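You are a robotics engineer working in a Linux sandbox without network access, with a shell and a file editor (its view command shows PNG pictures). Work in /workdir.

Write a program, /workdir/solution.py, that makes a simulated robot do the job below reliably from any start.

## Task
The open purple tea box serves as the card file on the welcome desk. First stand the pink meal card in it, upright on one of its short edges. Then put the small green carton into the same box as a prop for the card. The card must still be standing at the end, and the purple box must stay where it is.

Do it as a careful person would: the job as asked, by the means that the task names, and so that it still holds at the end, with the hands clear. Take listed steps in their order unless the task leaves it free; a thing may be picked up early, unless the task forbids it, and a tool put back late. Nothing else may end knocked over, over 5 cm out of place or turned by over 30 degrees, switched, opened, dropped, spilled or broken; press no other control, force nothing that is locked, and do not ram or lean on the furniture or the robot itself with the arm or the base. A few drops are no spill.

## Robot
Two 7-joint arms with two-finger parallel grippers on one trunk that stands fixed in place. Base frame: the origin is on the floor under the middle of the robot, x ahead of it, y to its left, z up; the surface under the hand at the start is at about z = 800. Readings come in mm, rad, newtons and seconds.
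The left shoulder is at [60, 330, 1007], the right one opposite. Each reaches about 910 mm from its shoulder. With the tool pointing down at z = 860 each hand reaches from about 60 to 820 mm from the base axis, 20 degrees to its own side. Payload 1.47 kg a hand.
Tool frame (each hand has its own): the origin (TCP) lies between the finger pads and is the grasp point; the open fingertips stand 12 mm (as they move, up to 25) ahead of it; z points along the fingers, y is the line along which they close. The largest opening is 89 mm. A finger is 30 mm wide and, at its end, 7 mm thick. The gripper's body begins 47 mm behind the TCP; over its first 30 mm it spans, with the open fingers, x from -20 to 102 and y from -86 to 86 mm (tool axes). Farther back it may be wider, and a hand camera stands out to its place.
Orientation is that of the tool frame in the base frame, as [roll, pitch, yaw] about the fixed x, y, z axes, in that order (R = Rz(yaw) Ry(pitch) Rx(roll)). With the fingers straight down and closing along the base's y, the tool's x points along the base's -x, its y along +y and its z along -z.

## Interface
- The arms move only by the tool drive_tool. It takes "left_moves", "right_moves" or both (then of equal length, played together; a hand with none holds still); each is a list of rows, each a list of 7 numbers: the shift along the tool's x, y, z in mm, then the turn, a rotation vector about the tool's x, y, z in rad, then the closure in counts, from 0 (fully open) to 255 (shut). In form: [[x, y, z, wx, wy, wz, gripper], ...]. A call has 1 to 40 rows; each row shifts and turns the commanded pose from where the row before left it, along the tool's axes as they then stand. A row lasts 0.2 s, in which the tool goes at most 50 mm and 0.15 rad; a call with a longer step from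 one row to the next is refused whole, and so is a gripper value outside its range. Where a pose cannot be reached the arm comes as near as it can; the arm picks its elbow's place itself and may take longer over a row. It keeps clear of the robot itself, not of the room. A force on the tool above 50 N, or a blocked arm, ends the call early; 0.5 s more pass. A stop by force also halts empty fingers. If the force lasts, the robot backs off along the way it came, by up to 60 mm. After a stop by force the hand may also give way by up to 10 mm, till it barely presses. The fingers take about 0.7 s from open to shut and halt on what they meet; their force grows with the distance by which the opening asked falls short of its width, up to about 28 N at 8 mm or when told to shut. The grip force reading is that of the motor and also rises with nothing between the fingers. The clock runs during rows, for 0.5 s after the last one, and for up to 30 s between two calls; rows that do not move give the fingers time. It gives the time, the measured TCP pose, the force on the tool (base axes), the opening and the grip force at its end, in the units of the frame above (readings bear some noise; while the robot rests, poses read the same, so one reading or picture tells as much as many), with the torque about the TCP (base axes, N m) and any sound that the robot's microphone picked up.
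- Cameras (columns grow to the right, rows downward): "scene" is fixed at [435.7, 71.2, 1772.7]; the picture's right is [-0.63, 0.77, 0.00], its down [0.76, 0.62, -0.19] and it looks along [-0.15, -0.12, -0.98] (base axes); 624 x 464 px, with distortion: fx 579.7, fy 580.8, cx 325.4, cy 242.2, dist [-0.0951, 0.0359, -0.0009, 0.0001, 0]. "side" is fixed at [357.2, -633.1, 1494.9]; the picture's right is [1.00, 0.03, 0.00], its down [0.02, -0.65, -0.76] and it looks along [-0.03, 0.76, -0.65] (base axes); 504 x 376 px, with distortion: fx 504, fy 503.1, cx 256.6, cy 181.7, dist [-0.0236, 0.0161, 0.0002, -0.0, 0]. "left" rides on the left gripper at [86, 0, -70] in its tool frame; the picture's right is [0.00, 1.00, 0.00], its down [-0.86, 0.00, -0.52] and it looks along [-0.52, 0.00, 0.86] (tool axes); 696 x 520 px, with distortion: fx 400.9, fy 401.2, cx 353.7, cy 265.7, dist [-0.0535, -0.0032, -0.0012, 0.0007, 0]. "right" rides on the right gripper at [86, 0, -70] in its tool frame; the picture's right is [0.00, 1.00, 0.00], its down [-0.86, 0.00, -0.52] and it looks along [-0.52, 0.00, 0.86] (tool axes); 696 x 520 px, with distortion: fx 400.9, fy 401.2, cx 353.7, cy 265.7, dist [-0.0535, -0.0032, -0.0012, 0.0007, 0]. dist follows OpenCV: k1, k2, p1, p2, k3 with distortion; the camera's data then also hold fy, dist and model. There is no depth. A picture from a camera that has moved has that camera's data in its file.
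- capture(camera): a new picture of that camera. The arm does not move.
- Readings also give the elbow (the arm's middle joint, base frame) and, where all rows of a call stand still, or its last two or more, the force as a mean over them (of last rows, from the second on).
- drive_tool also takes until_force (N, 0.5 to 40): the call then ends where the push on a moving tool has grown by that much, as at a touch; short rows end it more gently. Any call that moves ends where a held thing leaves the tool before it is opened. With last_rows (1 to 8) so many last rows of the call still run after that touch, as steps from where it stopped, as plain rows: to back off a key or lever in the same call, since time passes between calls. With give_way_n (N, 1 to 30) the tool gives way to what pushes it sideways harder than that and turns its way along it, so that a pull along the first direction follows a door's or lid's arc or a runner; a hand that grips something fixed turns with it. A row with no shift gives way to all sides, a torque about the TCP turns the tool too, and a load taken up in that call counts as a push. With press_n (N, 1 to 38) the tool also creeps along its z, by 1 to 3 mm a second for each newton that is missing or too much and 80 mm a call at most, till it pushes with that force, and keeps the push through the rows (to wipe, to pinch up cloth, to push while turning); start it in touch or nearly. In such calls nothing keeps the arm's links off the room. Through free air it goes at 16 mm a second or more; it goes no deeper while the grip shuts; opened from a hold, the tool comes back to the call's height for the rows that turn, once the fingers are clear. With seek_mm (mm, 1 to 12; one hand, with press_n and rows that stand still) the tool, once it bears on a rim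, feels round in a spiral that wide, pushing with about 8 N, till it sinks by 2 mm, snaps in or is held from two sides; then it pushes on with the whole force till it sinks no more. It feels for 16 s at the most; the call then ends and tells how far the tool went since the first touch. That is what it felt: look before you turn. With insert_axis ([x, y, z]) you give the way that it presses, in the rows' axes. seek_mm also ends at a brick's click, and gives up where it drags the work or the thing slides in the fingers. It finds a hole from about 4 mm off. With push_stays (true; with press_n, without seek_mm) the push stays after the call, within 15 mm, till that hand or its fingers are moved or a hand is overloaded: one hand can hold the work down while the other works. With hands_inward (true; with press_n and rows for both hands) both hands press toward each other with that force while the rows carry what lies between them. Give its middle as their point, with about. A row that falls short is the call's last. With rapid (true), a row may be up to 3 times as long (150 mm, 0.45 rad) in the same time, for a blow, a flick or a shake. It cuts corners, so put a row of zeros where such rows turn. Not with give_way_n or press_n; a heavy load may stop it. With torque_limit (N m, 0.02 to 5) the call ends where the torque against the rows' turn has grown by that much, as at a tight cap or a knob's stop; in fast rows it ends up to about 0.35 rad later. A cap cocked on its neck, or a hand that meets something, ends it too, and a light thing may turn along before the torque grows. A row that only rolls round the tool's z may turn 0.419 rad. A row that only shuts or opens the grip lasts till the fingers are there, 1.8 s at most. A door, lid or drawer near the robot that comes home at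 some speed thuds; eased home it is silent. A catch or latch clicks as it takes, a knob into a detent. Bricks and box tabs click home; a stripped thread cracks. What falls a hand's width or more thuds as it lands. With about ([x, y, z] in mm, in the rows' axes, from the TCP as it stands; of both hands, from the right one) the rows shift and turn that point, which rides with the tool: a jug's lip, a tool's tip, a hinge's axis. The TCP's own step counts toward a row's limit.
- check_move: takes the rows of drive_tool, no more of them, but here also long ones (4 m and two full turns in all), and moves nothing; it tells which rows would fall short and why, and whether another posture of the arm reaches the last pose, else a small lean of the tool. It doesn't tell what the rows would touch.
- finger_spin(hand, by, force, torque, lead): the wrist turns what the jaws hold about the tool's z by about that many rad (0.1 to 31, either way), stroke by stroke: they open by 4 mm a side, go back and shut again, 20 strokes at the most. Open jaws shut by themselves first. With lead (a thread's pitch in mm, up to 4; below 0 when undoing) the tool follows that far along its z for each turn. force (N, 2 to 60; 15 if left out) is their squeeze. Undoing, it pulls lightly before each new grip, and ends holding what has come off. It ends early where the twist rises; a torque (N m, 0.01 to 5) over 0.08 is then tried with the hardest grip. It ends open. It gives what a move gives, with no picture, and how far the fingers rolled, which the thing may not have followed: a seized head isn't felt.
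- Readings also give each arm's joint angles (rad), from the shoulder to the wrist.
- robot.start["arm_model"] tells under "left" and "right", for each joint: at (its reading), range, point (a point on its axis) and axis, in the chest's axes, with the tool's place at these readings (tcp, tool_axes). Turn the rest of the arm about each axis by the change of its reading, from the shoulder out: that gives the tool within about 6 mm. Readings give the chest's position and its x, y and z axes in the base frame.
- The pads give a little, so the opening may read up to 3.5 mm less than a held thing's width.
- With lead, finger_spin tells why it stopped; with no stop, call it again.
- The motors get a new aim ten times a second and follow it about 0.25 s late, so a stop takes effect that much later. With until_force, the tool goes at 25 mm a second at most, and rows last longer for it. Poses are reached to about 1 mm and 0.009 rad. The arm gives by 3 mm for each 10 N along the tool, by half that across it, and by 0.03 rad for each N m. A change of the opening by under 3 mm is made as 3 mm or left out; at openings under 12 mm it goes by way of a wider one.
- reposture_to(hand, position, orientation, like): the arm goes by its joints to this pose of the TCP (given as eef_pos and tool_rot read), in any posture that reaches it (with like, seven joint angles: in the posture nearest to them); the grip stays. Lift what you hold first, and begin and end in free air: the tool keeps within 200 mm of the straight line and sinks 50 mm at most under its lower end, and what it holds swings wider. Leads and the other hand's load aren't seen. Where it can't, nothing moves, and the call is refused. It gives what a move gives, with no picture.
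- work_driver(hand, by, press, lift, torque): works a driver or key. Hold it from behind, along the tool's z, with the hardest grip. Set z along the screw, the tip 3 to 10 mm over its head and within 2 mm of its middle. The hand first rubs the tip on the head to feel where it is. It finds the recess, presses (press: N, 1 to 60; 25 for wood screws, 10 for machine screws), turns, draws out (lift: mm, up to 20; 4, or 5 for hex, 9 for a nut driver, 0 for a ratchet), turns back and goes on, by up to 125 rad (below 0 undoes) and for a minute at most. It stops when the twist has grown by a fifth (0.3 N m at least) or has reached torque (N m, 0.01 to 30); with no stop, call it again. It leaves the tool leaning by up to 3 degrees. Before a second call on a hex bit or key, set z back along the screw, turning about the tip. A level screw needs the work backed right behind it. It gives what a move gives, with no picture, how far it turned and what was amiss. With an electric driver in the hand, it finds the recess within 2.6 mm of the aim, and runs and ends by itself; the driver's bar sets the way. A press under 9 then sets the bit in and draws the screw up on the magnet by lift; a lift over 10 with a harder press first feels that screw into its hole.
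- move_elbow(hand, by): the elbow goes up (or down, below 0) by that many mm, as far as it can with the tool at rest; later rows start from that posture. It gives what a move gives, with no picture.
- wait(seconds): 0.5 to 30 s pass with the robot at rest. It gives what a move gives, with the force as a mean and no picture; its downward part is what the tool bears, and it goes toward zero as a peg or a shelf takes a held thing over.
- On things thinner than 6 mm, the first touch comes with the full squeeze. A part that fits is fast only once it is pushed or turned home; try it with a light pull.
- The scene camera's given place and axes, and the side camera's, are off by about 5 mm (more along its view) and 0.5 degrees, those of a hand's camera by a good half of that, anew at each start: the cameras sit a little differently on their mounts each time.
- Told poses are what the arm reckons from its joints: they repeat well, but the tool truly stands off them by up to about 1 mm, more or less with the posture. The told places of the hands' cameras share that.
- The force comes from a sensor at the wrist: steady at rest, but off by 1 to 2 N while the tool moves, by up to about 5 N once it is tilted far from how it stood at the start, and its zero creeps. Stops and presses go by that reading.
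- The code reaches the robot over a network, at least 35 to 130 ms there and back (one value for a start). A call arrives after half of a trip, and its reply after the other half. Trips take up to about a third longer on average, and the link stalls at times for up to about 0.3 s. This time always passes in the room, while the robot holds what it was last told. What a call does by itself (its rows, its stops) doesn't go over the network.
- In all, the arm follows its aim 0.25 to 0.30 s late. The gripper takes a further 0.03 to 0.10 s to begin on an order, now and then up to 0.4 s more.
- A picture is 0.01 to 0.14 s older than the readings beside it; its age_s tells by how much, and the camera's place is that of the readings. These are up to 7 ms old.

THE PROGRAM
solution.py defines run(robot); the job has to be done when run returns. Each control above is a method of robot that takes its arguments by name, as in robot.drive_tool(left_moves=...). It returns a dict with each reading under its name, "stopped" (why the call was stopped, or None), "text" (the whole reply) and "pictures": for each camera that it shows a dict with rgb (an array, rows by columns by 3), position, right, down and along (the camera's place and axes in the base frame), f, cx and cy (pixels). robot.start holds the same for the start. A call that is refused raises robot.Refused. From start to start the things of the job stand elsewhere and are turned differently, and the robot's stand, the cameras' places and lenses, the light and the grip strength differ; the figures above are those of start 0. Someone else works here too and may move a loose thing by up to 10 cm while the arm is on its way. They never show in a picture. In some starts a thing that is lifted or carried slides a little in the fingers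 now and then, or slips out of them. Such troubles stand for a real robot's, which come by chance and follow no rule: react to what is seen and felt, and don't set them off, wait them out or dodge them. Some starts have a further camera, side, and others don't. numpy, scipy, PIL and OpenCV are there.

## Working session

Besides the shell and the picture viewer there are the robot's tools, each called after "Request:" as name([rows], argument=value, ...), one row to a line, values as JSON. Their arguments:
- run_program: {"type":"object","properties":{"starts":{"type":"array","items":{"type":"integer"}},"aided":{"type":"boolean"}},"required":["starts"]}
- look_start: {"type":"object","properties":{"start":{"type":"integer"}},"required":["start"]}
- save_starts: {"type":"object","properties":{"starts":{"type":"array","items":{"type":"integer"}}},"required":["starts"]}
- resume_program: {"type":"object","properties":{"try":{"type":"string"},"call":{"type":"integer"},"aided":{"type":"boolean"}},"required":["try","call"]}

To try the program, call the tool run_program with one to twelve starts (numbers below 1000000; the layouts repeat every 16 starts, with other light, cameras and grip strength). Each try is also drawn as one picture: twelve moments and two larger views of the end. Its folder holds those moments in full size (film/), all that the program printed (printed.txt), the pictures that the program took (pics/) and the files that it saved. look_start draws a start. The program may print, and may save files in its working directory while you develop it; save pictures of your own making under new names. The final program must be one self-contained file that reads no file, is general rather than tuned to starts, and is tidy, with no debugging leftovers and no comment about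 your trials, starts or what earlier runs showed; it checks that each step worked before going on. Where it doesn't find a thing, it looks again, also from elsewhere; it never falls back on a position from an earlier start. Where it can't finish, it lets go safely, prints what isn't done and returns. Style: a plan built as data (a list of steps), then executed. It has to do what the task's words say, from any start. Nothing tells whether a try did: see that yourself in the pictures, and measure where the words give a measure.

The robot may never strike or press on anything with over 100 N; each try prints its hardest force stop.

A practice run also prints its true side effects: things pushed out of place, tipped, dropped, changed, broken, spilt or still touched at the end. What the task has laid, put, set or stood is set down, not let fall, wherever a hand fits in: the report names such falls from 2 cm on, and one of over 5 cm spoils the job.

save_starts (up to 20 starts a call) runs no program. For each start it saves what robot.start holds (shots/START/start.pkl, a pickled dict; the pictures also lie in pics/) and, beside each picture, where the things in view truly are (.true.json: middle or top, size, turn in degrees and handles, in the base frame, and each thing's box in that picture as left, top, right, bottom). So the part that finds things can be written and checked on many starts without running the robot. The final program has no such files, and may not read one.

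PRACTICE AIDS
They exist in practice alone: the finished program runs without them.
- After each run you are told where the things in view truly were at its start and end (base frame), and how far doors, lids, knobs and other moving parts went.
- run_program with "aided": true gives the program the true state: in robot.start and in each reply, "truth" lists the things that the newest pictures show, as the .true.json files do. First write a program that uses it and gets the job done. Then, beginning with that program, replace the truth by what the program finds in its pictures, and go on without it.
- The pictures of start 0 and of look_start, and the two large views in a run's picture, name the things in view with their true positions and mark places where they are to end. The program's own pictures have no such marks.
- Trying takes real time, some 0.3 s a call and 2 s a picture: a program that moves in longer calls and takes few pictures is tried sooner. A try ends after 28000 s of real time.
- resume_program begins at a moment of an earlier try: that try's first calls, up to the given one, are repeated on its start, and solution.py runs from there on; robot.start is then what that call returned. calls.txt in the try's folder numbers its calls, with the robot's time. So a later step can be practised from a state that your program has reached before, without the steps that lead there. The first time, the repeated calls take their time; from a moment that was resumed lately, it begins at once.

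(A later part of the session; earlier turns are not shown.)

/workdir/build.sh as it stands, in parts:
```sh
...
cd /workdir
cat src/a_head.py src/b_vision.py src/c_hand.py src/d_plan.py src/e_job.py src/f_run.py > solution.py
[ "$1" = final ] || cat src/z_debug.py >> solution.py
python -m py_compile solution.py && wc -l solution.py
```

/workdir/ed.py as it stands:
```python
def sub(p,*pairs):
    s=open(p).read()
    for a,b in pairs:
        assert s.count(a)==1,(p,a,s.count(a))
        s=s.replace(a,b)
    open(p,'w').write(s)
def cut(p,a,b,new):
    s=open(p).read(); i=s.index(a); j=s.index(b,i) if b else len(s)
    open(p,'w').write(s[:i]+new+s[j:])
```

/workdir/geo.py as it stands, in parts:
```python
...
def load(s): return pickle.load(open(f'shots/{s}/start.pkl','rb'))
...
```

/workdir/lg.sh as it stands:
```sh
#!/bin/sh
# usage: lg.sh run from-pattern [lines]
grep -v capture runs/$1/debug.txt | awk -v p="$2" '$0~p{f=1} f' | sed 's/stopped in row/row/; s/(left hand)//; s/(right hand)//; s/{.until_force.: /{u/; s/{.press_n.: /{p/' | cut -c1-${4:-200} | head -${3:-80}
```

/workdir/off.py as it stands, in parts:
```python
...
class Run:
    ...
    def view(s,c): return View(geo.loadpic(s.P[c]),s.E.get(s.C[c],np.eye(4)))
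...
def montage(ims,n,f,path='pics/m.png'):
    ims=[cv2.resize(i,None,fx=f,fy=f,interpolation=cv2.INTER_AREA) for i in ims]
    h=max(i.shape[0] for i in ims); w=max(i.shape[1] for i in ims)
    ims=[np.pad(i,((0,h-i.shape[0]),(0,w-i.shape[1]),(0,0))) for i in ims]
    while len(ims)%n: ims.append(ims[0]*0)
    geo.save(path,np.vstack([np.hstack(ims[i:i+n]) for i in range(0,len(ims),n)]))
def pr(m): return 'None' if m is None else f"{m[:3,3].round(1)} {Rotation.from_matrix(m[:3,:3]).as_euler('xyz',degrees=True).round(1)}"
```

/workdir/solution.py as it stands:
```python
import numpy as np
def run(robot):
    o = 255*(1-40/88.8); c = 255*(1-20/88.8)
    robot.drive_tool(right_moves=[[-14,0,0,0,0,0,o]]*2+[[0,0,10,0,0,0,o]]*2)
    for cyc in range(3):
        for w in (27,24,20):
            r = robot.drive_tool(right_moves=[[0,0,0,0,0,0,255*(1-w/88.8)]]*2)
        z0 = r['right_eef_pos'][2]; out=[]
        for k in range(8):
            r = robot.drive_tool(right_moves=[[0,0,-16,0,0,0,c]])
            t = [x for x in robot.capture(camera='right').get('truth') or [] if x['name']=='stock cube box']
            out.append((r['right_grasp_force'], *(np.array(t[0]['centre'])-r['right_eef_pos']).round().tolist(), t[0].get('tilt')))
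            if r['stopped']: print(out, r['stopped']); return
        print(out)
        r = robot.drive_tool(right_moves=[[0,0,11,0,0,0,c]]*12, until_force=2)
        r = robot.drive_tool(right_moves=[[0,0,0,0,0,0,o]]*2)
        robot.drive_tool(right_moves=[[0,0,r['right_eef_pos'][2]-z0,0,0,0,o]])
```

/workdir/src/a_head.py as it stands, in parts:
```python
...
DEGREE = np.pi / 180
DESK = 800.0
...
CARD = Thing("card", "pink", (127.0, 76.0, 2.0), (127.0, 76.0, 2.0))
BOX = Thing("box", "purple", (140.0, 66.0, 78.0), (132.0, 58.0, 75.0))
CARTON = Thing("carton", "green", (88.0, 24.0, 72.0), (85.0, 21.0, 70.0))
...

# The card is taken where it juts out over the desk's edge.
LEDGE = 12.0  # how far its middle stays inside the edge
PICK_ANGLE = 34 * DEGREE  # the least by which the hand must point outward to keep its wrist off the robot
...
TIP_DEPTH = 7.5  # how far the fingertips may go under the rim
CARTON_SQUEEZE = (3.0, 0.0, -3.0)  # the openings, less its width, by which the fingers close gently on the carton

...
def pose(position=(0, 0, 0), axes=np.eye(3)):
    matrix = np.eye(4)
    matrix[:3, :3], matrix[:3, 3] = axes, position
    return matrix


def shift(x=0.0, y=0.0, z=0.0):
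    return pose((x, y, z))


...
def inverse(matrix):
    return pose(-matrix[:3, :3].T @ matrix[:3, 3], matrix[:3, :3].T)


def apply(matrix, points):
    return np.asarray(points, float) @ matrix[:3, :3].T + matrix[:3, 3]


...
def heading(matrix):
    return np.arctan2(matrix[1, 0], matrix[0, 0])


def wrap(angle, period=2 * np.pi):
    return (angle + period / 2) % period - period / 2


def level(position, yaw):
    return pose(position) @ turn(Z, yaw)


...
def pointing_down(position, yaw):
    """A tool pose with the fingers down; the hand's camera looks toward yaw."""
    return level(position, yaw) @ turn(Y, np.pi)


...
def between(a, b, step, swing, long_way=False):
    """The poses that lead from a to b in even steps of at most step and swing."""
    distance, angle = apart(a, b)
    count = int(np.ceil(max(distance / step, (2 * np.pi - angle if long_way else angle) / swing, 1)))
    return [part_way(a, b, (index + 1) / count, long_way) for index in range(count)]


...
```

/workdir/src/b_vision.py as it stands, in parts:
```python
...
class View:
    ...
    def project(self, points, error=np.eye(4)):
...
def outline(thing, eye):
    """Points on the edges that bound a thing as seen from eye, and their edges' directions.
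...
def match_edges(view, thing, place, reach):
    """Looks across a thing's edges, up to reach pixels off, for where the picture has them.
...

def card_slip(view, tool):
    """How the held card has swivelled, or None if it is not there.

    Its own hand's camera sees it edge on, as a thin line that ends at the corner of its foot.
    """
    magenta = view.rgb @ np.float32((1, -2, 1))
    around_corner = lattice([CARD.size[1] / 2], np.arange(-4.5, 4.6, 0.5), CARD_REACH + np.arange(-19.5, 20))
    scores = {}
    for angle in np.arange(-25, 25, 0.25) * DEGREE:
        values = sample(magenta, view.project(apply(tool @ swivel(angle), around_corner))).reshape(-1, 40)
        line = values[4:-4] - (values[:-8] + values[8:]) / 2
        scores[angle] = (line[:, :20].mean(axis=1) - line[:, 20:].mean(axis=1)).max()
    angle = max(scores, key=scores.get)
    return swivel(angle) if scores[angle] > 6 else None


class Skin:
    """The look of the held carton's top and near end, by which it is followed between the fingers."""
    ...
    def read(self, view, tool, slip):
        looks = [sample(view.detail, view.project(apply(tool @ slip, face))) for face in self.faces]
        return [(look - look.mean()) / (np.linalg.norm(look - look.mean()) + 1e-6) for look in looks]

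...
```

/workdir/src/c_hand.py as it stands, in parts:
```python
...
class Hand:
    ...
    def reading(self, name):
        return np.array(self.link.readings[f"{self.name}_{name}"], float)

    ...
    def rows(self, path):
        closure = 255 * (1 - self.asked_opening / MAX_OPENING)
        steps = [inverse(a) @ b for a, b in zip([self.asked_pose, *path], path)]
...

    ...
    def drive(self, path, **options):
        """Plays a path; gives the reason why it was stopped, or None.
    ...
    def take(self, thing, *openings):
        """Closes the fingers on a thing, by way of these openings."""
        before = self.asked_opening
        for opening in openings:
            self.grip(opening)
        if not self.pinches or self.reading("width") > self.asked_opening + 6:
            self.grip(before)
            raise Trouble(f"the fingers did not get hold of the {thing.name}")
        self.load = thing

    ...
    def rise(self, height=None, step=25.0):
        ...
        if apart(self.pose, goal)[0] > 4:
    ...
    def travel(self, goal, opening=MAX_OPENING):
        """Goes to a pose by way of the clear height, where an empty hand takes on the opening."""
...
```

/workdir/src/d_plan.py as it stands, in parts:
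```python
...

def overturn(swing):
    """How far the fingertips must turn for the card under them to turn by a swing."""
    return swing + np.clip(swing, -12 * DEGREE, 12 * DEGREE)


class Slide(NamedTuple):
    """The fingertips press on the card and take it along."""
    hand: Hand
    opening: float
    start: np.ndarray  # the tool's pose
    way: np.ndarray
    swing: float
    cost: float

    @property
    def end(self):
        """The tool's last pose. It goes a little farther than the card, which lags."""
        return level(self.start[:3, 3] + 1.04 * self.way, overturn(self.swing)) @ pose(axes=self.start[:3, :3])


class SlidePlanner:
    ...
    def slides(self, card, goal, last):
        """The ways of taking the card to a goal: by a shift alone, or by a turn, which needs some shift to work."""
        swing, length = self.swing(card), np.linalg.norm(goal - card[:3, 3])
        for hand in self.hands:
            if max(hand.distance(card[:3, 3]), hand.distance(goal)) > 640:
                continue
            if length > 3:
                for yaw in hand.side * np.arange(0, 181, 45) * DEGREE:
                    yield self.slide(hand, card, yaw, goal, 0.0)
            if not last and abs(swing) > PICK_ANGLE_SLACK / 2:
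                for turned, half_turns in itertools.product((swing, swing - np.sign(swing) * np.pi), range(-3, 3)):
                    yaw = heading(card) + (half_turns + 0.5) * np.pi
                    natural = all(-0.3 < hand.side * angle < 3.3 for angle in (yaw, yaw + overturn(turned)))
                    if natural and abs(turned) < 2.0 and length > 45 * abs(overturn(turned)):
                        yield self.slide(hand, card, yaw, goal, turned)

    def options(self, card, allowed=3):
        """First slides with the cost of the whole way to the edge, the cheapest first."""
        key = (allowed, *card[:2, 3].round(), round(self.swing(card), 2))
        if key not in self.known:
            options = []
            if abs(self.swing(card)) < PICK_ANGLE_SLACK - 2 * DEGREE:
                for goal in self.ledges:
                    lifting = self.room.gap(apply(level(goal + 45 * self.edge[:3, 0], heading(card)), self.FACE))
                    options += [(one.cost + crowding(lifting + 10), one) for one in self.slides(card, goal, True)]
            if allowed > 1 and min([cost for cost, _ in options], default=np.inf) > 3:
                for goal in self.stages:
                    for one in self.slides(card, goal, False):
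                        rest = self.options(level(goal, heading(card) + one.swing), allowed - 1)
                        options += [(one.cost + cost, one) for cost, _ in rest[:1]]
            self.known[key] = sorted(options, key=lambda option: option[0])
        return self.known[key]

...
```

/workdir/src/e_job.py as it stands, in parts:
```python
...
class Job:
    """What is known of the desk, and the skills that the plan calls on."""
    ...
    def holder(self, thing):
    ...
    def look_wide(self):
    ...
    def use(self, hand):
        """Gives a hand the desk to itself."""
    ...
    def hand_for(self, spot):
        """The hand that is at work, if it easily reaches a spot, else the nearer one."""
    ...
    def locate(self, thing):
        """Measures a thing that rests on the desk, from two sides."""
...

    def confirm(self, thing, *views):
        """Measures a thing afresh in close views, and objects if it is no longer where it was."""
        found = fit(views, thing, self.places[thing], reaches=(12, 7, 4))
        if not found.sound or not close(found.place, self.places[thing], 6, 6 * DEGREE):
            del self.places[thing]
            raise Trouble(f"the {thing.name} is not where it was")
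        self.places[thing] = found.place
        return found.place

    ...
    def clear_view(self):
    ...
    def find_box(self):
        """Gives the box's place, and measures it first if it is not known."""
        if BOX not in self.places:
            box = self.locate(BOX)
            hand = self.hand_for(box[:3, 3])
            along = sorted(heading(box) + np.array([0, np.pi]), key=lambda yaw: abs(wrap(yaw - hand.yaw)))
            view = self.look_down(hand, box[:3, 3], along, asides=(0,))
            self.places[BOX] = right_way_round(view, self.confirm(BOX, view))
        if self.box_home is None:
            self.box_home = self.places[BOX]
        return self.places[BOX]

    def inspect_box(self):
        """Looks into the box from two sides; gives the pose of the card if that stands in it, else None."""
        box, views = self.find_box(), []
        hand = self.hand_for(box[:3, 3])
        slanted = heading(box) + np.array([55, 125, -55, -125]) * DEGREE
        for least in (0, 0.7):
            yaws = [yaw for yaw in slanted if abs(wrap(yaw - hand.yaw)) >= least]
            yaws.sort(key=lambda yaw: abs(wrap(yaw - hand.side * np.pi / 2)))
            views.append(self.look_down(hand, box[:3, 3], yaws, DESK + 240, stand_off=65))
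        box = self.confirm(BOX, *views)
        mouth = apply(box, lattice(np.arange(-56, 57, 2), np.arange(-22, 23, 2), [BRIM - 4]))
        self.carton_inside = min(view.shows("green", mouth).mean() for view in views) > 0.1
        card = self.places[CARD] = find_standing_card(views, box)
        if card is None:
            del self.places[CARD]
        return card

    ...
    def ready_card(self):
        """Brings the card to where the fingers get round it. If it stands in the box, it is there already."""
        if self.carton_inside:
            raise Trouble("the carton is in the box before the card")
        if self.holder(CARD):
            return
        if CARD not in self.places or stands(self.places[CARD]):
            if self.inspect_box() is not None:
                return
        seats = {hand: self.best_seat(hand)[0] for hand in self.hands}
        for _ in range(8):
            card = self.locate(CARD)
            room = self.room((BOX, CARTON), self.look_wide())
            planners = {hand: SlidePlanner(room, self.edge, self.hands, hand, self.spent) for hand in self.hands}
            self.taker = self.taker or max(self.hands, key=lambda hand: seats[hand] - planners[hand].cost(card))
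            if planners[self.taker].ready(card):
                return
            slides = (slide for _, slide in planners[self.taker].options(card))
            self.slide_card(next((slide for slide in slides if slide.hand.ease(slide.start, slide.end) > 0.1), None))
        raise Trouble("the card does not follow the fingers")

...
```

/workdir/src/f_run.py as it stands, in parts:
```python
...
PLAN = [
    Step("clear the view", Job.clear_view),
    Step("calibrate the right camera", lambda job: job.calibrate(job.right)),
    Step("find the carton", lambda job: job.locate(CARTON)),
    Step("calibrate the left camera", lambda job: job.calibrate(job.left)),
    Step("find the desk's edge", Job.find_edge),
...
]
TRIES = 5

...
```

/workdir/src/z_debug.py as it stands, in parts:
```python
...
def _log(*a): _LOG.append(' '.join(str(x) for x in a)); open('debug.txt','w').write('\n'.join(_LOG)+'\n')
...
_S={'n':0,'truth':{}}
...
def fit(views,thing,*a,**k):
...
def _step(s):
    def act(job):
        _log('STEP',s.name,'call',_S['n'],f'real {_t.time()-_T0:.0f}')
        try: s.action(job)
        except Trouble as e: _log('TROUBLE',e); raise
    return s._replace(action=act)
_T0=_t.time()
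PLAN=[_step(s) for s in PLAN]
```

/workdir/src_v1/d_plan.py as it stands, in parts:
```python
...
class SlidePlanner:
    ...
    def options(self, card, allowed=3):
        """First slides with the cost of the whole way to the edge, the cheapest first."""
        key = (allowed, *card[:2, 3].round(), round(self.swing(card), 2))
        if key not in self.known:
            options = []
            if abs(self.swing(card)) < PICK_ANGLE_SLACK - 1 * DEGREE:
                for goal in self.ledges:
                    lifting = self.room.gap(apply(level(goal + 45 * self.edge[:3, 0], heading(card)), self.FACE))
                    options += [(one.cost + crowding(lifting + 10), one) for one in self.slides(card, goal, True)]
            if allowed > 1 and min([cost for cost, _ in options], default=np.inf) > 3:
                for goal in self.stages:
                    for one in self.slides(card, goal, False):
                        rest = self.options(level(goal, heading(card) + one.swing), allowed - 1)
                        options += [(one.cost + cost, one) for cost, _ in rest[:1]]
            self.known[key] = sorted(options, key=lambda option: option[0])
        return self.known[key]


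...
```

Request:
resume_program(try="021_start4", call=175, aided=true)

```text
start 4: the program ran to its end; ended at 207 s after 12 calls; force stops 0; side effects: none; picture: runs/025_start4/film.png
truly, at the start (base frame, mm): meal card middle [392.0, 149.0, 801.0], turned 118.0 degrees; tea box top [540.0, 130.0, 803.0], turned 112.0 degrees; stock cube box middle [521.0, -123.0, 836.0], turned -23.0 degrees; tea box middle [540.0, 130.0, 839.0], turned 112.0 degrees; rubber stamp middle [580.0, 283.0, 839.0], turned -90.0 degrees; ticket tray middle [400.0, -277.0, 810.0], turned -90.0 degrees; coin middle [420.0, 400.0, 805.0], turned 90.0 degrees; coin middle [420.0, 450.0, 805.0], turned 90.0 degrees; coin dish middle [420.0, 450.0, 804.0], turned -90.0 degrees; sanitiser pump middle [764.0, 90.0, 964.0], slid to -0.0 (shut 0.0, open 13.0)
truly, at the end (base frame, mm): meal card middle [511.0, 136.0, 866.0], turned -158.0 degrees; tea box top [540.0, 130.0, 803.0], turned 112.0 degrees; stock cube box middle [515.0, -119.0, 836.0], turned -24.0 degrees; tea box middle [540.0, 130.0, 839.0], turned 112.0 degrees; ticket tray middle [400.0, -277.0, 810.0], turned -90.0 degrees; guest counter count button middle [740.0, -128.0, 863.0], slid to -0.0 (shut 0.0, open 4.0); guest counter reset button middle [740.0, -86.0, 863.0], slid to -0.0 (shut 0.0, open 4.0); meal ticket printer print button middle [678.0, -355.0, 888.0], slid to -0.0 (shut 0.0, open 4.0); meal ticket printer lid middle [766.0, -330.0, 892.0], turned to -0.0 degrees (shut 0.0, open 100.0); sanitiser pump middle [764.0, 90.0, 964.0], slid to -0.0 (shut 0.0, open 13.0); coin middle [420.0, 400.0, 805.0], turned 90.0 degrees; coin middle [420.0, 450.0, 805.0], turned 90.0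 degrees; coin dish middle [420.0, 450.0, 804.0], turned -90.0 degrees; sanitiser bottle middle [780.0, 90.0, 869.0], turned -90.0 degrees; coin middle [420.0, 500.0, 805.0], turned 90.0 degrees; rubber stamp middle [580.0, 283.0, 839.0], turned -90.0 degrees
truly, parts that move: sanitiser pump slides from 0 (shut) to 13 (open) mm: -0 at the start, -0 to -0 on the way, -0 at the end; meal ticket printer print button slides from 0 (shut) to 4 (open) mm: -0 at the start, -0 to -0 on the way, -0 at the end; top welcome desk drawer slides from 0 (shut) to 468 (open) mm: 0 at the start, 0 to 0 on the way, 0 at the end; guest counter reset button slides from 0 (shut) to 4 (open) mm: -0 at the start, -0 to -0 on the way, -0 at the end; guest counter count button slides from 0 (shut) to 4 (open) mm: -0 at the start, -0 to -0 on the way, -0 at the end; meal ticket printer lid turns from 0 (shut) to 100 (open) degrees: -0 at the start, -0 to -0 on the way, -0 at the end
[(12.4, 3.0, -2.0, -28.0, 0), (12.5, 3.0, -2.0, -30.0, 0), (1.5, -3.0, 3.0, -78.0, 0), (0.0, -3.0, 2.0, -82.0, 0)] stopped in row 1 (right hand): the held thing left the tool; the commanded pose is now the measured one
```

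```bash
cd /workdir && sed -i 's/c = 255\*(1-20\/88.8)/c = 255*(1-15\/88.8)/; /\[\[-14,0,0/d; s/(27,24,20)/(27,24,21,15)/; s/range(3)/range(4)/' solution.py && cat solution.py | head -8
```

```text
import numpy as np
def run(robot):
    o = 255*(1-40/88.8); c = 255*(1-15/88.8)
    for cyc in range(4):
        for w in (27,24,21,15):
            r = robot.drive_tool(right_moves=[[0,0,0,0,0,0,255*(1-w/88.8)]]*2)
        z0 = r['right_eef_pos'][2]; out=[]
        for k in range(8):
```

Request:
resume_program(try="021_start4", call=175, aided=true)

```text
start 4: the program ran to its end; ended at 248 s after 54 calls; force stops 0; side effects: none; picture: runs/026_start4/film.png
truly, at the start (base frame, mm): meal card middle [392.0, 149.0, 801.0], turned 118.0 degrees; tea box top [540.0, 130.0, 803.0], turned 112.0 degrees; stock cube box middle [521.0, -123.0, 836.0], turned -23.0 degrees; tea box middle [540.0, 130.0, 839.0], turned 112.0 degrees; rubber stamp middle [580.0, 283.0, 839.0], turned -90.0 degrees; ticket tray middle [400.0, -277.0, 810.0], turned -90.0 degrees; coin middle [420.0, 400.0, 805.0], turned 90.0 degrees; coin middle [420.0, 450.0, 805.0], turned 90.0 degrees; coin dish middle [420.0, 450.0, 804.0], turned -90.0 degrees; sanitiser pump middle [764.0, 90.0, 964.0], slid to -0.0 (shut 0.0, open 13.0)
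truly, at the end (base frame, mm): meal card middle [511.0, 136.0, 866.0], turned -158.0 degrees; tea box top [540.0, 130.0, 803.0], turned 112.0 degrees; stock cube box middle [503.0, -117.0, 836.0], turned -24.0 degrees; tea box middle [540.0, 130.0, 839.0], turned 112.0 degrees; ticket tray middle [400.0, -277.0, 810.0], turned -90.0 degrees; guest counter count button middle [740.0, -128.0, 863.0], slid to -0.0 (shut 0.0, open 4.0); guest counter reset button middle [740.0, -86.0, 863.0], slid to -0.0 (shut 0.0, open 4.0); meal ticket printer print button middle [678.0, -355.0, 888.0], slid to -0.0 (shut 0.0, open 4.0); coin middle [420.0, 400.0, 805.0], turned 90.0 degrees; coin middle [420.0, 450.0, 805.0], turned 90.0 degrees; sanitiser pump middle [764.0, 90.0, 964.0], slid to -0.0 (shut 0.0, open 13.0); coin dish middle [420.0, 450.0, 804.0], turned -90.0 degrees; meal ticket printer lid middle [766.0, -330.0, 892.0], turned to -0.0 degrees (shut 0.0, open 100.0); sanitiser bottle middle [780.0, 90.0, 869.0], turned -90.0 degrees; coin middle [420.0, 500.0, 805.0], turned 90.0 degrees; rubber stamp middle [580.0, 283.0, 839.0], turned -90.0 degrees
truly, parts that move: sanitiser pump slides from 0 (shut) to 13 (open) mm: -0 at the start, -0 to -0 on the way, -0 at the end; guest counter count button slides from 0 (shut) to 4 (open) mm: -0 at the start, -0 to -0 on the way, -0 at the end; guest counter reset button slides from 0 (shut) to 4 (open) mm: -0 at the start, -0 to -0 on the way, -0 at the end; meal ticket printer print button slides from 0 (shut) to 4 (open) mm: -0 at the start, -0 to -0 on the way, -0 at the end; meal ticket printer lid turns from 0 (shut) to 100 (open) degrees: -0 at the start, -0 to -0 on the way, -0 at the end
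[(25.5, 29.0, -13.0, -48.0, 0), (25.4, 29.0, -13.0, -48.0, 0), (25.6, 29.0, -13.0, -49.0, 0), (25.1, 29.0, -13.0, -49.0, 0), (25.4, 29.0, -13.0, -50.0, 0), (25.7, 29.0, -13.0, -49.0, 0), (25.7, 29.0, -14.0, -49.0, 0), (24.8, 29.0, -14.0, -49.0, 0)]
[(25.5, 28.0, -14.0, -49.0, 0), (25.4, 29.0, -14.0, -50.0, 0), (25.6, 28.0, -13.0, -51.0, 3), (25.3, 27.0, -13.0, -51.0, 3), (25.8, 28.0, -13.0, -51.0, 3), (25.8, 27.0, -13.0, -51.0, 3), (25.3, 28.0, -13.0, -51.0, 3), (25.9, 28.0, -13.0, -52.0, 3)]
[(26.3, 28.0, -13.0, -49.0, 0), (0.0, 11.0, -7.0, -81.0, 0)] stopped in row 1 (right hand): the held thing left the tool; the commanded pose is now the measured one
```

```bash
cd /workdir && ./lg.sh 021_start2 "STEP pick up the carton" 70 330 | grep -v "fit " | sed -n 4,24p; ./lg.sh 021_start2 "take_carton right 0 .27" 6 200
```

```text
  locate carton [ 458.1 -122.7  836. ] [   0.     0.  -162.7] TRUE [458.0, -122.0, 836.0] 18.0 tilt 0 (11.3s)
    168 l 13  t 179.8 [330.3, 359.8, 1119.7] w 88.8 F [0.1, -0.1, 0.3] el 1265 
    170 r 10  t 182.5 [430.5, -131.2, 1003.7] w 40.5 F [-0.2, -0.5, 0.5] el 1231 
    172 r 2  t 183.6 [429.7, -131.8, 934.6] w 40.5 F [-0.5, -0.7, 0.7] el 1225 
  confirm carton [ 456.7 -122.5  836. ] [   0.     0.  -162.7] TRUE [458.0, -122.0, 836.0] 18.0 tilt 0 (0.0s)
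    175 r 2  t 184.8 [429.0, -132.2, 908.3] w 40.5 F [-0.3, -0.2, 0.5] el 1219 
    176 r 6 {u2} t 186.6 [429.5, -131.1, 885.0] w 40.5 F [-1.0, -0.5, 0.9] el 1216 
    177 r 2  t 187.7 [429.6, -131.1, 885.1] w 27.3 F [-0.6, -0.8, 0.4] el 1216 
    178 r 2  t 188.7 [429.5, -131.0, 885.1] w 24.3 F [-0.6, -0.6, 0.6] el 1216 
    179 r 2  t 189.7 [429.5, -131.0, 885.1] w 23.5 F [-0.7, -0.7, 0.5] el 1216 
    182 r 10  t 192.7 [428.3, -130.5, 1025.9] w 23.5 F [0.0, -0.4, -0.4] el 1235 
  take_carton right 0 (36.1s)
STEP put the carton in the box call 182 real 407
TROUBLE the right hand cannot get to [ 518.  141. 1026.]
  free_spot [302.3 -30.5 885.4] [180.   0. 180.] (0.1s)
    186 r 5  t 195.1 [301.8, -30.4, 1025.4] w 23.5 F [-0.3, -0.1, -0.1] el 1267 
    188 r 3  t 196.3 [301.7, -29.7, 920.5] w 23.5 F [-0.1, -0.8, -0.4] el 1271 
    189 r 14 {u2} t 199.7 [302.0, -30.3, 885.3] w 23.5 F [0.1, -0.8, 0.5] el 1276 row 14 : TOUCH
    190 r 2  t 200.9 [302.0, -30.3, 885.2] w 41.6 F [-0.3, -0.6, 0.4] el 1276 
    192 r 5  t 202.7 [301.9, -30.6, 935.7] w 41.6 F [-0.4, -0.6, 0.3] el 1271 
STEP check the card call 192 real 432
  take_carton right 0 (27.7s)
STEP put the carton in the box call 224 real 492
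    226 r 10  t 239.3 [518.1, 140.9, 1026.1] w 23.5 F [-0.1, -0.3, -0.6] el 1174 
      fit box [526.6 100.5 839. ] [  0.   0. -74.] [[144.0, 45.0, 0.0]] True
  confirm box [526.6 100.5 839. ] [  0.   0. -74.] TRUE [527.0, 102.0, 839.0] -72.0 tilt 0 (0.0s)
  slip [-0.3  0.   0.3] [ 0.  -0.1  0. ] TRUE [528.0, 112.0, 976.0] -71.0 tilt 0 (0.0s)
```

```bash
cd /workdir && cat >> off.py <<'E'
def draw(v,thing,place,reach=5,true=None,crop=None):
    im=geo.gam(np.uint8(v.rgb),.7).copy()
    pts,d,n,px=match_edges(v,thing,place,reach)
    if true is not None:
        for p in v.project(apply(true,rim()[0] if thing is BOX else outline(thing,apply(inverse(true),v.camera[:3,3]))[0])): cv2.circle(im,tuple(np.int32(p.round())),0,(0,255,255),-1)
    for p in px: cv2.circle(im,tuple(np.int32(p.round())),1,(255,255,0),-1)
    return im
E
cat > t5.py <<'E'
from off import *
ims=[]
for run,tr in (('021_start4',(540,130,112)),('021_start2',(527,102,-72))):
    R=Run(run); D=open(f'runs/{run}/debug.txt').read()
    a=int(re.findall(r'STEP put the carton in the box call (\d+)',D)[-1])
    cs=[c for c in R.C if R.C[c] in('left','right')]
    i=[k for k,c in enumerate(cs) if c>a][0]
    b=int(re.findall(r'STEP check the card call (\d+)',D)[-1]); j=[k for k,c in enumerate(cs) if c>b][0]
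    for c in (cs[j],cs[i],cs[i+1]):
        v=R.view(c)
        fs=[fit([v],BOX,level((*tr[:2],839),tr[2]*DEGREE+h),reaches=(12,7,4)) for h in (0,)]
        print(run,c,pr(fs[0].place),fs[0].support)
        ims.append(draw(v,BOX,fs[0].place,4,level((*tr[:2],839),tr[2]*DEGREE))[20:440,110:600])
montage(ims,3,1)
E
python t5.py
```

```text
021_start4 224 [541.3 131.9 839. ] [  0.    0.  111.6] [[147.  45.   0.]]
021_start4 254 [538.6 131.5 839. ] [  0.    0.  111.9] [[126.  45.   0.]]
021_start4 257 [536.5 131.  839. ] [  0.    0.  114.7] [[117.  51.   0.]]
021_start2 199 [528.7 102.3 839. ] [  0.    0.  -72.8] [[123.  69.   0.]]
021_start2 227 [526.6 100.5 839. ] [  0.    0.  -73.9] [[144.  45.   0.]]
021_start2 230 [525.6  99.8 839. ] [  0.   0. -75.] [[123.  45.   0.]]
```

View /workdir/pics/m.png

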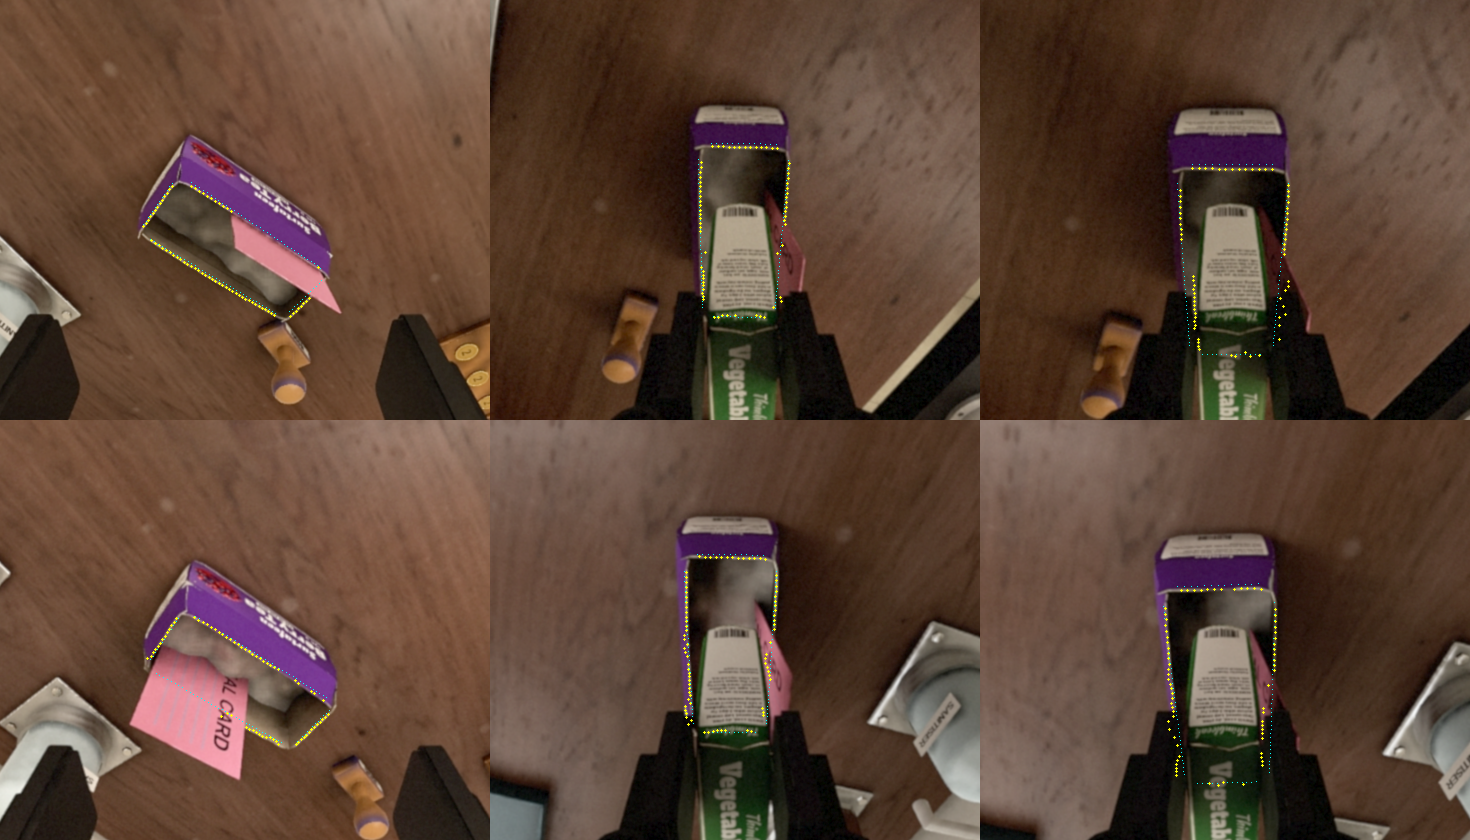

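```bash
cd /workdir && python - <<'E'
from ed import *
sub('src/e_job.py',('''    def confirm(self, thing, *views):''','''    def confirm(self, thing, *views, freedom=None):'''),
('''found = fit(views, thing, self.places[thing], reaches=(12, 7, 4))''','''found = fit(views, thing, self.places[thing], freedom, reaches=(12, 7, 4))'''),
('''            self.confirm(BOX, view)
            slip = self.skin''','''            self.confirm(BOX, view, freedom=(10, 10, 0, 0, 0, 0))  # too little of the rim shows to tell its turn
            slip = self.skin'''))
sub('src/a_head.py',('CARTON_SQUEEZE = (3.0, 0.0, -3.0)','CARTON_SQUEEZE = (3.0, 0.0, -4.0)'))
sub('src/c_hand.py',('self.reading("width") > self.asked_opening + 6','self.reading("width") > self.asked_opening + 7'))
sub('src/f_run.py',('TRIES = 5','TRIES = 8'))
sub('src/z_debug.py',('''        _log('STEP',s.name,'call',_S['n'],f'real {_t.time()-_T0:.0f}')
''','''        _log('STEP',s.name,'call',_S['n'],f'real {_t.time()-_T0:.0f}')
        _STATES[_S['n']]=_dump(job,s.name); _pk.dump(_STATES,open('states.pkl','wb'))
        if _SAB and _SAB[0][0]==s.name: _log('SABOTAGE'); _SAB.pop(0)[1](job)
'''),('_T0=_t.time()\n','''_T0=_t.time()
import pickle as _pk
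_STATES={}; _SAB=[]
_TH={t.name:t for t in (CARD,BOX,CARTON)}
def _dump(j,name):
    st=j.link.robot.start
    return _pk.dumps(dict(step=name,start={k:st[k] for k in ('arm_model','chest position','chest axes')},cams=j.fixed_cameras,
      hands=[(h.camera_error,h.asked_pose,h.asked_opening,h.load and h.load.name) for h in j.hands],places={t.name:p for t,p in j.places.items()},
      edge=j.edge,home=j.box_home,taker=j.taker and j.taker.name,hold=j.hold,skin=j.skin and j.skin.__dict__,inside=j.carton_inside))
def _resume(blob,call):
    d=_pk.loads(blob); init=Job.__init__; _S['n']=call
    def new(j,robot):
        robot.start.update(d['start']); robot.start['pictures']={c:None for c in d['cams']}
        if 'left_eef_pos' not in robot.start: robot.start.update({k:v for k,v in robot.wait(seconds=.5).items() if k!='pictures'})
        init(j,robot)
        for h,(e,p,o,l) in zip(j.hands,d['hands']): h.camera_error,h.asked_pose,h.asked_opening,h.load=e,p,o,_TH.get(l)
        j.places={_TH[n]:p for n,p in d['places'].items()}; j.edge,j.box_home,j.hold,j.carton_inside=d['edge'],d['home'],d['hold'],d['inside']
        j.taker=d['taker'] and getattr(j,d['taker'])
        if d['skin']: j.skin=Skin.__new__(Skin); j.skin.__dict__=d['skin']
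        j.overview=j.look_wide()
        if not any(h.load for h in j.hands) and 'pick up the card'!=d['step']: j.clear_view()
        names=[s.name for s in PLAN]
        for k in range(names.index(d['step'])):
            def skip(job,a=PLAN[k].action,first=[1]):
                if not _S.get('live'): return
                a(job)
            PLAN[k]=PLAN[k]._replace(action=skip)
        k=names.index(d['step']); a=PLAN[k].action
        def go(job): _S['live']=1; a(job)
        PLAN[k]=PLAN[k]._replace(action=go)
    Job.__init__=new
def _tip(job):
    c=job.locate(CARTON); h=job.use(job.hand_for(c[:3,3])); n=c[:3,1]*np.sign(c[1,1])*-np.sign(c[1,3]-job.places[BOX][1,3])*-1
    yaw=min((heading(c),heading(c)+np.pi),key=lambda y:abs(wrap(y-h.side*np.pi/2)))
    p=pointing_down((*(c[:3,3]-35*n)[:2],DESK+85),yaw); h.travel(p,0); h.drive(between(p,shift(*(50*n))@p,5,.1)); h.rise()
def _drop(thing):
    def f(job):
        h=job.holder(thing); h.asked_opening+=15; h.drive([h.asked_pose]*3) if 0 else None
        h.link.call('drive_tool',**{h.name+'_moves':h.rows([h.asked_pose]*3)}); h.asked_opening-=15
        h.link.call('drive_tool',**{h.name+'_moves':h.rows([h.asked_pose]*3)})
    return f
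'''))
open('res.py','w').write('''"""python res.py RUN CALL ["step name:sabotage" ...]  -> solution.py that resumes there"""
import sys,pickle,os
run,call=sys.argv[1],int(sys.argv[2]); S=pickle.load(open(f'runs/{run}/states.pkl','rb'))
if call not in S: print({c:pickle.loads(b)['step'] for c,b in S.items()}); sys.exit()
os.system('./build.sh')
with open('solution.py','a') as f:
    f.write(f'_resume({S[call]!r},{call})\\n')
    for a in sys.argv[3:]: n,s=a.split(':'); f.write(f'_SAB.append(({n!r},{s}))\\n')
''')
E
./build.sh
```

```text
1557 solution.py
```

Request:
run_program(starts=[6,7,8,9], aided=true)

```text
start 6: the program ran to its end; ended at 215 s after 205 calls; force stops 0; side effects: none; picture: runs/027_start6/film.png
truly, at the start (base frame, mm): meal card middle [392.0, 227.0, 801.0], turned 174.0 degrees; tea box top [526.0, 120.0, 803.0], turned -98.0 degrees; stock cube box middle [446.0, -45.0, 836.0], turned -83.0 degrees; tea box middle [526.0, 120.0, 839.0], turned -98.0 degrees; rubber stamp middle [580.0, 241.0, 839.0], turned -90.0 degrees; coin middle [420.0, 450.0, 805.0], turned 90.0 degrees
truly, at the end (base frame, mm): meal card middle [504.0, 141.0, 866.0], turned 172.0 degrees; tea box top [526.0, 120.0, 803.0], turned -98.0 degrees; stock cube box middle [522.0, 104.0, 839.0], turned 84.0 degrees; tea box middle [526.0, 120.0, 839.0], turned -98.0 degrees; ticket tray middle [400.0, -319.0, 810.0], turned -90.0 degrees; coin middle [420.0, 450.0, 805.0], turned 90.0 degrees; coin middle [420.0, 500.0, 805.0], turned 90.0 degrees; coin dish middle [420.0, 500.0, 804.0], turned -90.0 degrees; coin middle [420.0, 550.0, 805.0], turned 90.0 degrees; rubber stamp middle [580.0, 241.0, 839.0], turned -90.0 degrees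; meal ticket printer print button middle [678.0, -305.0, 888.0], slid to -0.0 (shut 0.0, open 4.0)
truly, parts that move: meal ticket printer print button slides from 0 (shut) to 4 (open) mm: -0 at the start, -0 to -0 on the way, -0 at the end; sanitiser pump slides from 0 (shut) to 13 (open) mm: -0 at the start, -0 to -0 on the way, -0 at the end; top welcome desk drawer slides from 0 (shut) to 468 (open) mm: 0 at the start, 0 to 0 on the way, 0 at the end; guest counter reset button slides from 0 (shut) to 4 (open) mm: -0 at the start, -0 to -0 on the way, -0 at the end; guest counter count button slides from 0 (shut) to 4 (open) mm: -0 at the start, -0 to -0 on the way, -0 at the end; meal ticket printer lid turns from 0 (shut) to 100 (open) degrees: -0 at the start, -0 to -0 on the way, -0 at the end
The card stands in the box, and the carton props it.

start 7: the program ran to its end; ended at 267 s after 240 calls; force stops 0; side effects: none; picture: runs/027_start7/film.png
truly, at the start (base frame, mm): meal card middle [293.0, 99.0, 801.0], turned -86.0 degrees; tea box top [525.0, 68.0, 803.0], turned 127.0 degrees; stock cube box middle [437.0, -53.0, 836.0], turned -21.0 degrees; tea box middle [525.0, 68.0, 839.0], turned 127.0 degrees; rubber stamp middle [530.0, 211.0, 839.0], turned -90.0 degrees; coin middle [370.0, 300.0, 805.0], turned 90.0 degrees; coin middle [370.0, 350.0, 805.0], turned 90.0 degrees; coin dish middle [370.0, 350.0, 804.0], turned -90.0 degrees; coin middle [370.0, 400.0, 805.0], turned 90.0 degrees; ticket tray middle [350.0, -349.0, 810.0], turned -90.0 degrees; sanitiser pump middle [714.0, -10.0, 964.0], slid to -0.0 (shut 0.0, open 13.0); guest counter reset button middle [690.0, -186.0, 863.0], slid to -0.0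 (shut 0.0, open 4.0); guest counter count button middle [690.0, -228.0, 863.0], slid to -0.0 (shut 0.0, open 4.0)
truly, at the end (base frame, mm): meal card middle [515.0, 37.0, 866.0], turned -143.0 degrees; stock cube box middle [515.0, 77.0, 839.0], turned -53.0 degrees; tea box middle [524.0, 67.0, 839.0], turned 127.0 degrees; ticket tray middle [350.0, -349.0, 810.0], turned -90.0 degrees; coin middle [370.0, 350.0, 805.0], turned 90.0 degrees; coin middle [370.0, 400.0, 805.0], turned 90.0 degrees; coin dish middle [370.0, 350.0, 804.0], turned -90.0 degrees; coin middle [370.0, 300.0, 805.0], turned 90.0 degrees; rubber stamp middle [530.0, 211.0, 839.0], turned -90.0 degrees; meal ticket printer print button middle [628.0, -455.0, 888.0], slid to -0.0 (shut 0.0, open 4.0)
truly, parts that move: sanitiser pump slides from 0 (shut) to 13 (open) mm: -0 at the start, -0 to -0 on the way, -0 at the end; guest counter reset button slides from 0 (shut) to 4 (open) mm: -0 at the start, -0 to -0 on the way, -0 at the end; guest counter count button slides from 0 (shut) to 4 (open) mm: -0 at the start, -0 to -0 on the way, -0 at the end; meal ticket printer print button slides from 0 (shut) to 4 (open) mm: -0 at the start, -0 to -0 on the way, -0 at the end; top welcome desk drawer slides from 0 (shut) to 468 (open) mm: 0 at the start, 0 to 0 on the way, 0 at the end
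The card stands in the box, and the carton props it.

start 8: the program ran to its end; ended at 202 s after 202 calls; force stops 0; side effects: none; picture: runs/027_start8/film.png
truly, at the start (base frame, mm): meal card middle [287.0, 40.0, 801.0], turned 98.0 degrees; tea box top [429.0, 12.0, 803.0], turned -22.0 degrees; stock cube box middle [319.0, -116.0, 836.0], turned 33.0 degrees; tea box middle [429.0, 12.0, 839.0], turned -22.0 degrees; ticket tray middle [350.0, -283.0, 810.0], turned -90.0 degrees; rubber stamp middle [530.0, 277.0, 839.0], turned -90.0 degrees; sanitiser pump middle [714.0, 90.0, 964.0], slid to -0.0 (shut 0.0, open 13.0); guest counter count button middle [690.0, -128.0, 863.0], slid to -0.0 (shut 0.0, open 4.0); guest counter reset button middle [690.0, -86.0, 863.0], slid to -0.0 (shut 0.0, open 4.0); coin middle [370.0, 400.0, 805.0], turned 90.0 degrees
truly, at the end (base frame, mm): meal card middle [402.0, -3.0, 866.0], turned 68.0 degrees; stock cube box middle [442.0, 8.0, 839.0], turned 158.0 degrees; tea box middle [429.0, 12.0, 839.0], turned -22.0 degrees; coin middle [370.0, 400.0, 805.0], turned 90.0 degrees; ticket tray middle [350.0, -283.0, 810.0], turned -90.0 degrees; coin middle [370.0, 450.0, 805.0], turned 90.0 degrees; coin dish middle [370.0, 450.0, 804.0], turned -90.0 degrees; coin middle [370.0, 500.0, 805.0], turned 90.0 degrees; rubber stamp middle [530.0, 277.0, 839.0], turned -90.0 degrees; meal ticket printer print button middle [628.0, -355.0, 888.0], slid to -0.0 (shut 0.0, open 4.0); meal ticket printer lid middle [716.0, -330.0, 892.0], turned to -0.0 degrees (shut 0.0, open 100.0)
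truly, parts that move: sanitiser pump slides from 0 (shut) to 13 (open) mm: -0 at the start, -0 to -0 on the way, -0 at the end; guest counter count button slides from 0 (shut) to 4 (open) mm: -0 at the start, -0 to -0 on the way, -0 at the end; guest counter reset button slides from 0 (shut) to 4 (open) mm: -0 at the start, -0 to -0 on the way, -0 at the end; meal ticket printer lid turns from 0 (shut) to 100 (open) degrees: -0 at the start, -0 to -0 on the way, -0 at the end; top welcome desk drawer slides from 0 (shut) to 468 (open) mm: 0 at the start, 0 to 0 on the way, 0 at the end; meal ticket printer print button slides from 0 (shut) to 4 (open) mm: -0 at the start, -0 to -0 on the way, -0 at the end
The card stands in the box, and the carton props it.

start 9: the program ran to its end; ended at 302 s after 249 calls; force stops 1, the hardest at 50 N; side effects: none; picture: runs/027_start9/film.png
truly, at the start (base frame, mm): meal card middle [294.0, 116.0, 801.0], turned 101.0 degrees; tea box top [576.0, -28.0, 803.0], turned 112.0 degrees; stock cube box middle [387.0, -142.0, 836.0], turned -173.0 degrees; tea box middle [576.0, -28.0, 839.0], turned 112.0 degrees; rubber stamp middle [530.0, 160.0, 839.0], turned -90.0 degrees; sanitiser pump middle [714.0, 90.0, 964.0], slid to -0.0 (shut 0.0, open 13.0); ticket tray middle [350.0, -400.0, 810.0], turned -90.0 degrees; coin middle [370.0, 400.0, 805.0], turned 90.0 degrees; meal ticket printer print button middle [628.0, -355.0, 888.0], slid to -0.0 (shut 0.0, open 4.0)
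truly, at the end (base frame, mm): meal card middle [562.0, -58.0, 866.0], turned -158.0 degrees; tea box top [576.0, -28.0, 803.0], turned 112.0 degrees; stock cube box middle [573.0, -16.0, 839.0], turned 112.0 degrees; tea box middle [576.0, -28.0, 839.0], turned 112.0 degrees; ticket tray middle [350.0, -400.0, 810.0], turned -90.0 degrees; coin middle [370.0, 400.0, 805.0], turned 90.0 degrees; coin middle [370.0, 450.0, 805.0], turned 90.0 degrees; coin dish middle [370.0, 450.0, 804.0], turned -90.0 degrees; coin middle [370.0, 500.0, 805.0], turned 90.0 degrees; meal ticket printer print button middle [628.0, -355.0, 888.0], slid to -0.0 (shut 0.0, open 4.0); rubber stamp middle [530.0, 160.0, 839.0], turned -90.0 degrees; meal ticket printer lid middle [716.0, -330.0, 892.0], turned to -0.0 degrees (shut 0.0, open 100.0)
truly, parts that move: sanitiser pump slides from 0 (shut) to 13 (open) mm: -0 at the start, -0 to -0 on the way, -0 at the end; meal ticket printer print button slides from 0 (shut) to 4 (open) mm: -0 at the start, -0 to -0 on the way, -0 at the end; meal ticket printer lid turns from 0 (shut) to 100 (open) degrees: -0 at the start, -0 to -0 on the way, -0 at the end; top welcome desk drawer slides from 0 (shut) to 468 (open) mm: 0 at the start, 0 to 0 on the way, 0 at the end; guest counter count button slides from 0 (shut) to 4 (open) mm: -0 at the start, -0 to -0 on the way, -0 at the end; guest counter reset button slides from 0 (shut) to 4 (open) mm: -0 at the start, -0 to -0 on the way, -0 at the end; middle welcome desk drawer slides from 0 (shut) to 468 (open) mm: 0 at the start, 0 to 0 on the way, 0 at the end
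The card stands in the box, and the carton props it.
```

```bash
cd /workdir && cat > sm.py <<'E'
"""compact summary of runs: python sm.py 027"""
import sys,glob,re,numpy as np
def nums(s): return [float(x) for x in re.findall(r'-?\d+\.?\d*',s)]
for d in sorted(glob.glob(f'runs/{sys.argv[1]}*')):
    L=open(d+'/debug.txt').read().split('\n'); out=[]
    for l in L:
        l=l.strip()
        if l.startswith('slide_card'):
            m=re.match(r'slide_card (\w+) (\S+) .*way (\[.*?\]) swing (\S+) cost (\S+)',l); out.append(f'[{m[1][0]} {np.hypot(*nums(m[3])[:2]):.0f}mm {m[4]}d c{m[5]}]')
        elif l.startswith('locate card'):
            n=nums(l); out.append(f'({n[0]:.0f},{n[1]:.0f},{(n[5]+90)%180-90:.0f})')
        elif l.startswith('card_slip'): out.append('cslip '+(str(nums(l)[4]) if 'None' not in l[:15] else 'None'))
        elif l.startswith('slip'): n=nums(l); out.append('slip '+(f'{n[2]},{n[4]}' if 'None' not in l[:10] else 'None'))
        elif l.startswith('inspect_box'):
            n=nums(l); out.append('\n   insp '+(f'{n[0]:.0f},{n[1]:.0f},{n[4]:.0f}' if 'foot' in l else 'None')+(' in' if 'inside True' in l else ''))
        elif l.startswith('take_carton'): out.append(l[:19])
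        elif l.startswith('TROUBLE') or l.startswith('SAB'): out.append('\n   '+l)
        elif re.match(r'\d+ [lr] ',l) and 'stopped' in l and 'TOUCH' not in l: out.append('<'+l.split()[0]+' '+l[l.index('stopped'):][:90]+'>')
    print(d[5:],' '.join(out))
E
python sm.py 027; ./lg.sh 027_start9 "STEP bring" 200 170 | grep -B3 -A3 "50" | grep -B3 -A3 stopped\\\|"row " | head -20
```

```text
027_start6 (392,227,-6) [l 45mm 40d c1.3] (378,189,39) [l 66mm 0d c1.4] (316,198,39) cslip -0.2 
   insp -17,-17,-6 take_carton right 0 slip 0.1,-0.1 slip 0.5,-0.1 
   insp -18,-17,-6 in
027_start7 (292,98,-86) [l 63mm -60d c1.4] (319,154,43) [l 40mm -9d c1.3] (331,115,26) [l 35mm 8d c1.2] (328,146,39) [l 63mm 0d c1.4] (266,148,38) cslip 0.8 
   insp -19,17,8 take_carton right 1 slip -0.4,-0.0 slip 0.2,-0.0 
   insp -19,18,8 in
027_start8 (287,40,-82) [r 117mm -63d c3.7] (313,150,29) [l 50mm 0d c1.3] (265,148,29) cslip -4.0 
   insp -19,-16,-9 take_carton left 0  slip 1.7,4.5 slip 1.9,4.4 
   insp -19,-16,-9 in
027_start9 (293,117,-79) <93 stopped in row 6 (left hand): the force on the tool passed its limit at 50 N (the readings> [l 108mm 113d c1.7] (293,116,-79) [l 110mm 113d c1.7] (337,210,26) [l 15mm 8d c1.1] (329,218,38) [l 69mm 0d c1.5] (264,200,38) cslip 0.5 
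   insp -23,13,9 take_carton left 1  slip 0.8,1.5 slip 0.5,1.6 
   insp -23,13,10 in
  confirm card [293.7 116.3 801. ] [  0.    0.  100.8] TRUE [294.0, 116.0, 801.0] 101.0 tilt 0 (0.0s)
    91 l 5  t 90.0 [292.9, 116.3, 828.4] w 88.8 F [0.0, 0.0, 0.0] el 1300 
    92 l 6 {u3} t 91.7 [293.5, 116.3, 814.0] w 88.8 F [0.1, -0.4, 0.6] el 1302 row 6 : TOUCH
    93 l 40 {p6} t 93.5 [293.5, 116.1, 814.1] w 88.8 F [0.1, 0.0, 0.1] el 1302 row 6 : the force on the tool passed its limit at 50 N (the readings are from after the sto
    94 l 3  t 94.7 [293.3, 116.6, 844.2] w 88.8 F [0.2, -0.1, -0.1] el 1298 
  slide_card left 88.8 [292.8 116.9 814.5] [-180.     0.  -169.1] way [ 33.2 103.2   0. ] swing 113 cost 1.7 (37.9s)
    96 l 7  t 96.9 [292.8, 116.4, 1005.8] w 88.8 F [0.2, -0.3, -0.1] el 1275 
```

```bash
cd /workdir && python - <<'E'
from ed import *
cut('src/d_plan.py','def overturn(swing)','class Slide(NamedTuple)','')
sub('src/d_plan.py',('''level(self.start[:3, 3] + 1.04 * self.way, overturn(self.swing)) @ pose(axes=self.start[:3, :3])''','''level(self.start[:3, 3] + SHIFT_LEAD * self.way, TURN_LEAD * self.swing) @ pose(axes=self.start[:3, :3])'''),
('(yaw, yaw + overturn(turned))','(yaw, yaw + TURN_LEAD * turned)'),('length > 45 * abs(overturn(turned))','length > 54 * abs(turned)'),
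('PICK_ANGLE_SLACK - 2 * DEGREE','PICK_ANGLE_SLACK - 1 * DEGREE'))
sub('src/a_head.py',('''# The card is taken where it juts out over the desk's edge.
''','''# The card is slid under the fingertips until it juts out over the desk's edge, and is taken there.
SHIFT_LEAD, TURN_LEAD = 1.04, 1.19  # the fingertips' motion over that of the card, which lags
'''))
E
python res.py 027_start6 0x 2>/dev/null; python res.py 027_start6 1; python res.py 027_start7 1
```

```text
{0: 'clear the view', 6: 'calibrate the right camera', 26: 'find the carton', 36: 'calibrate the left camera', 56: "find the desk's edge", 61: 'find the box', 75: 'bring the card within grasp', 123: 'pick up the card', 141: 'stand the card in the box', 151: 'check the card', 159: 'pick up the carton', 181: 'put the carton in the box', 193: 'check the result', 203: 'take the hands away'}
{0: 'clear the view', 6: 'calibrate the right camera', 26: 'find the carton', 36: 'calibrate the left camera', 56: "find the desk's edge", 61: 'find the box', 72: 'bring the card within grasp', 160: 'pick up the card', 178: 'stand the card in the box', 188: 'check the card', 196: 'pick up the carton', 218: 'put the carton in the box', 230: 'check the result', 238: 'take the hands away'}
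```

```bash
cd /workdir && python res.py 027_start6 159 "pick up the carton:_tip"
```

```text
1553 solution.py
```

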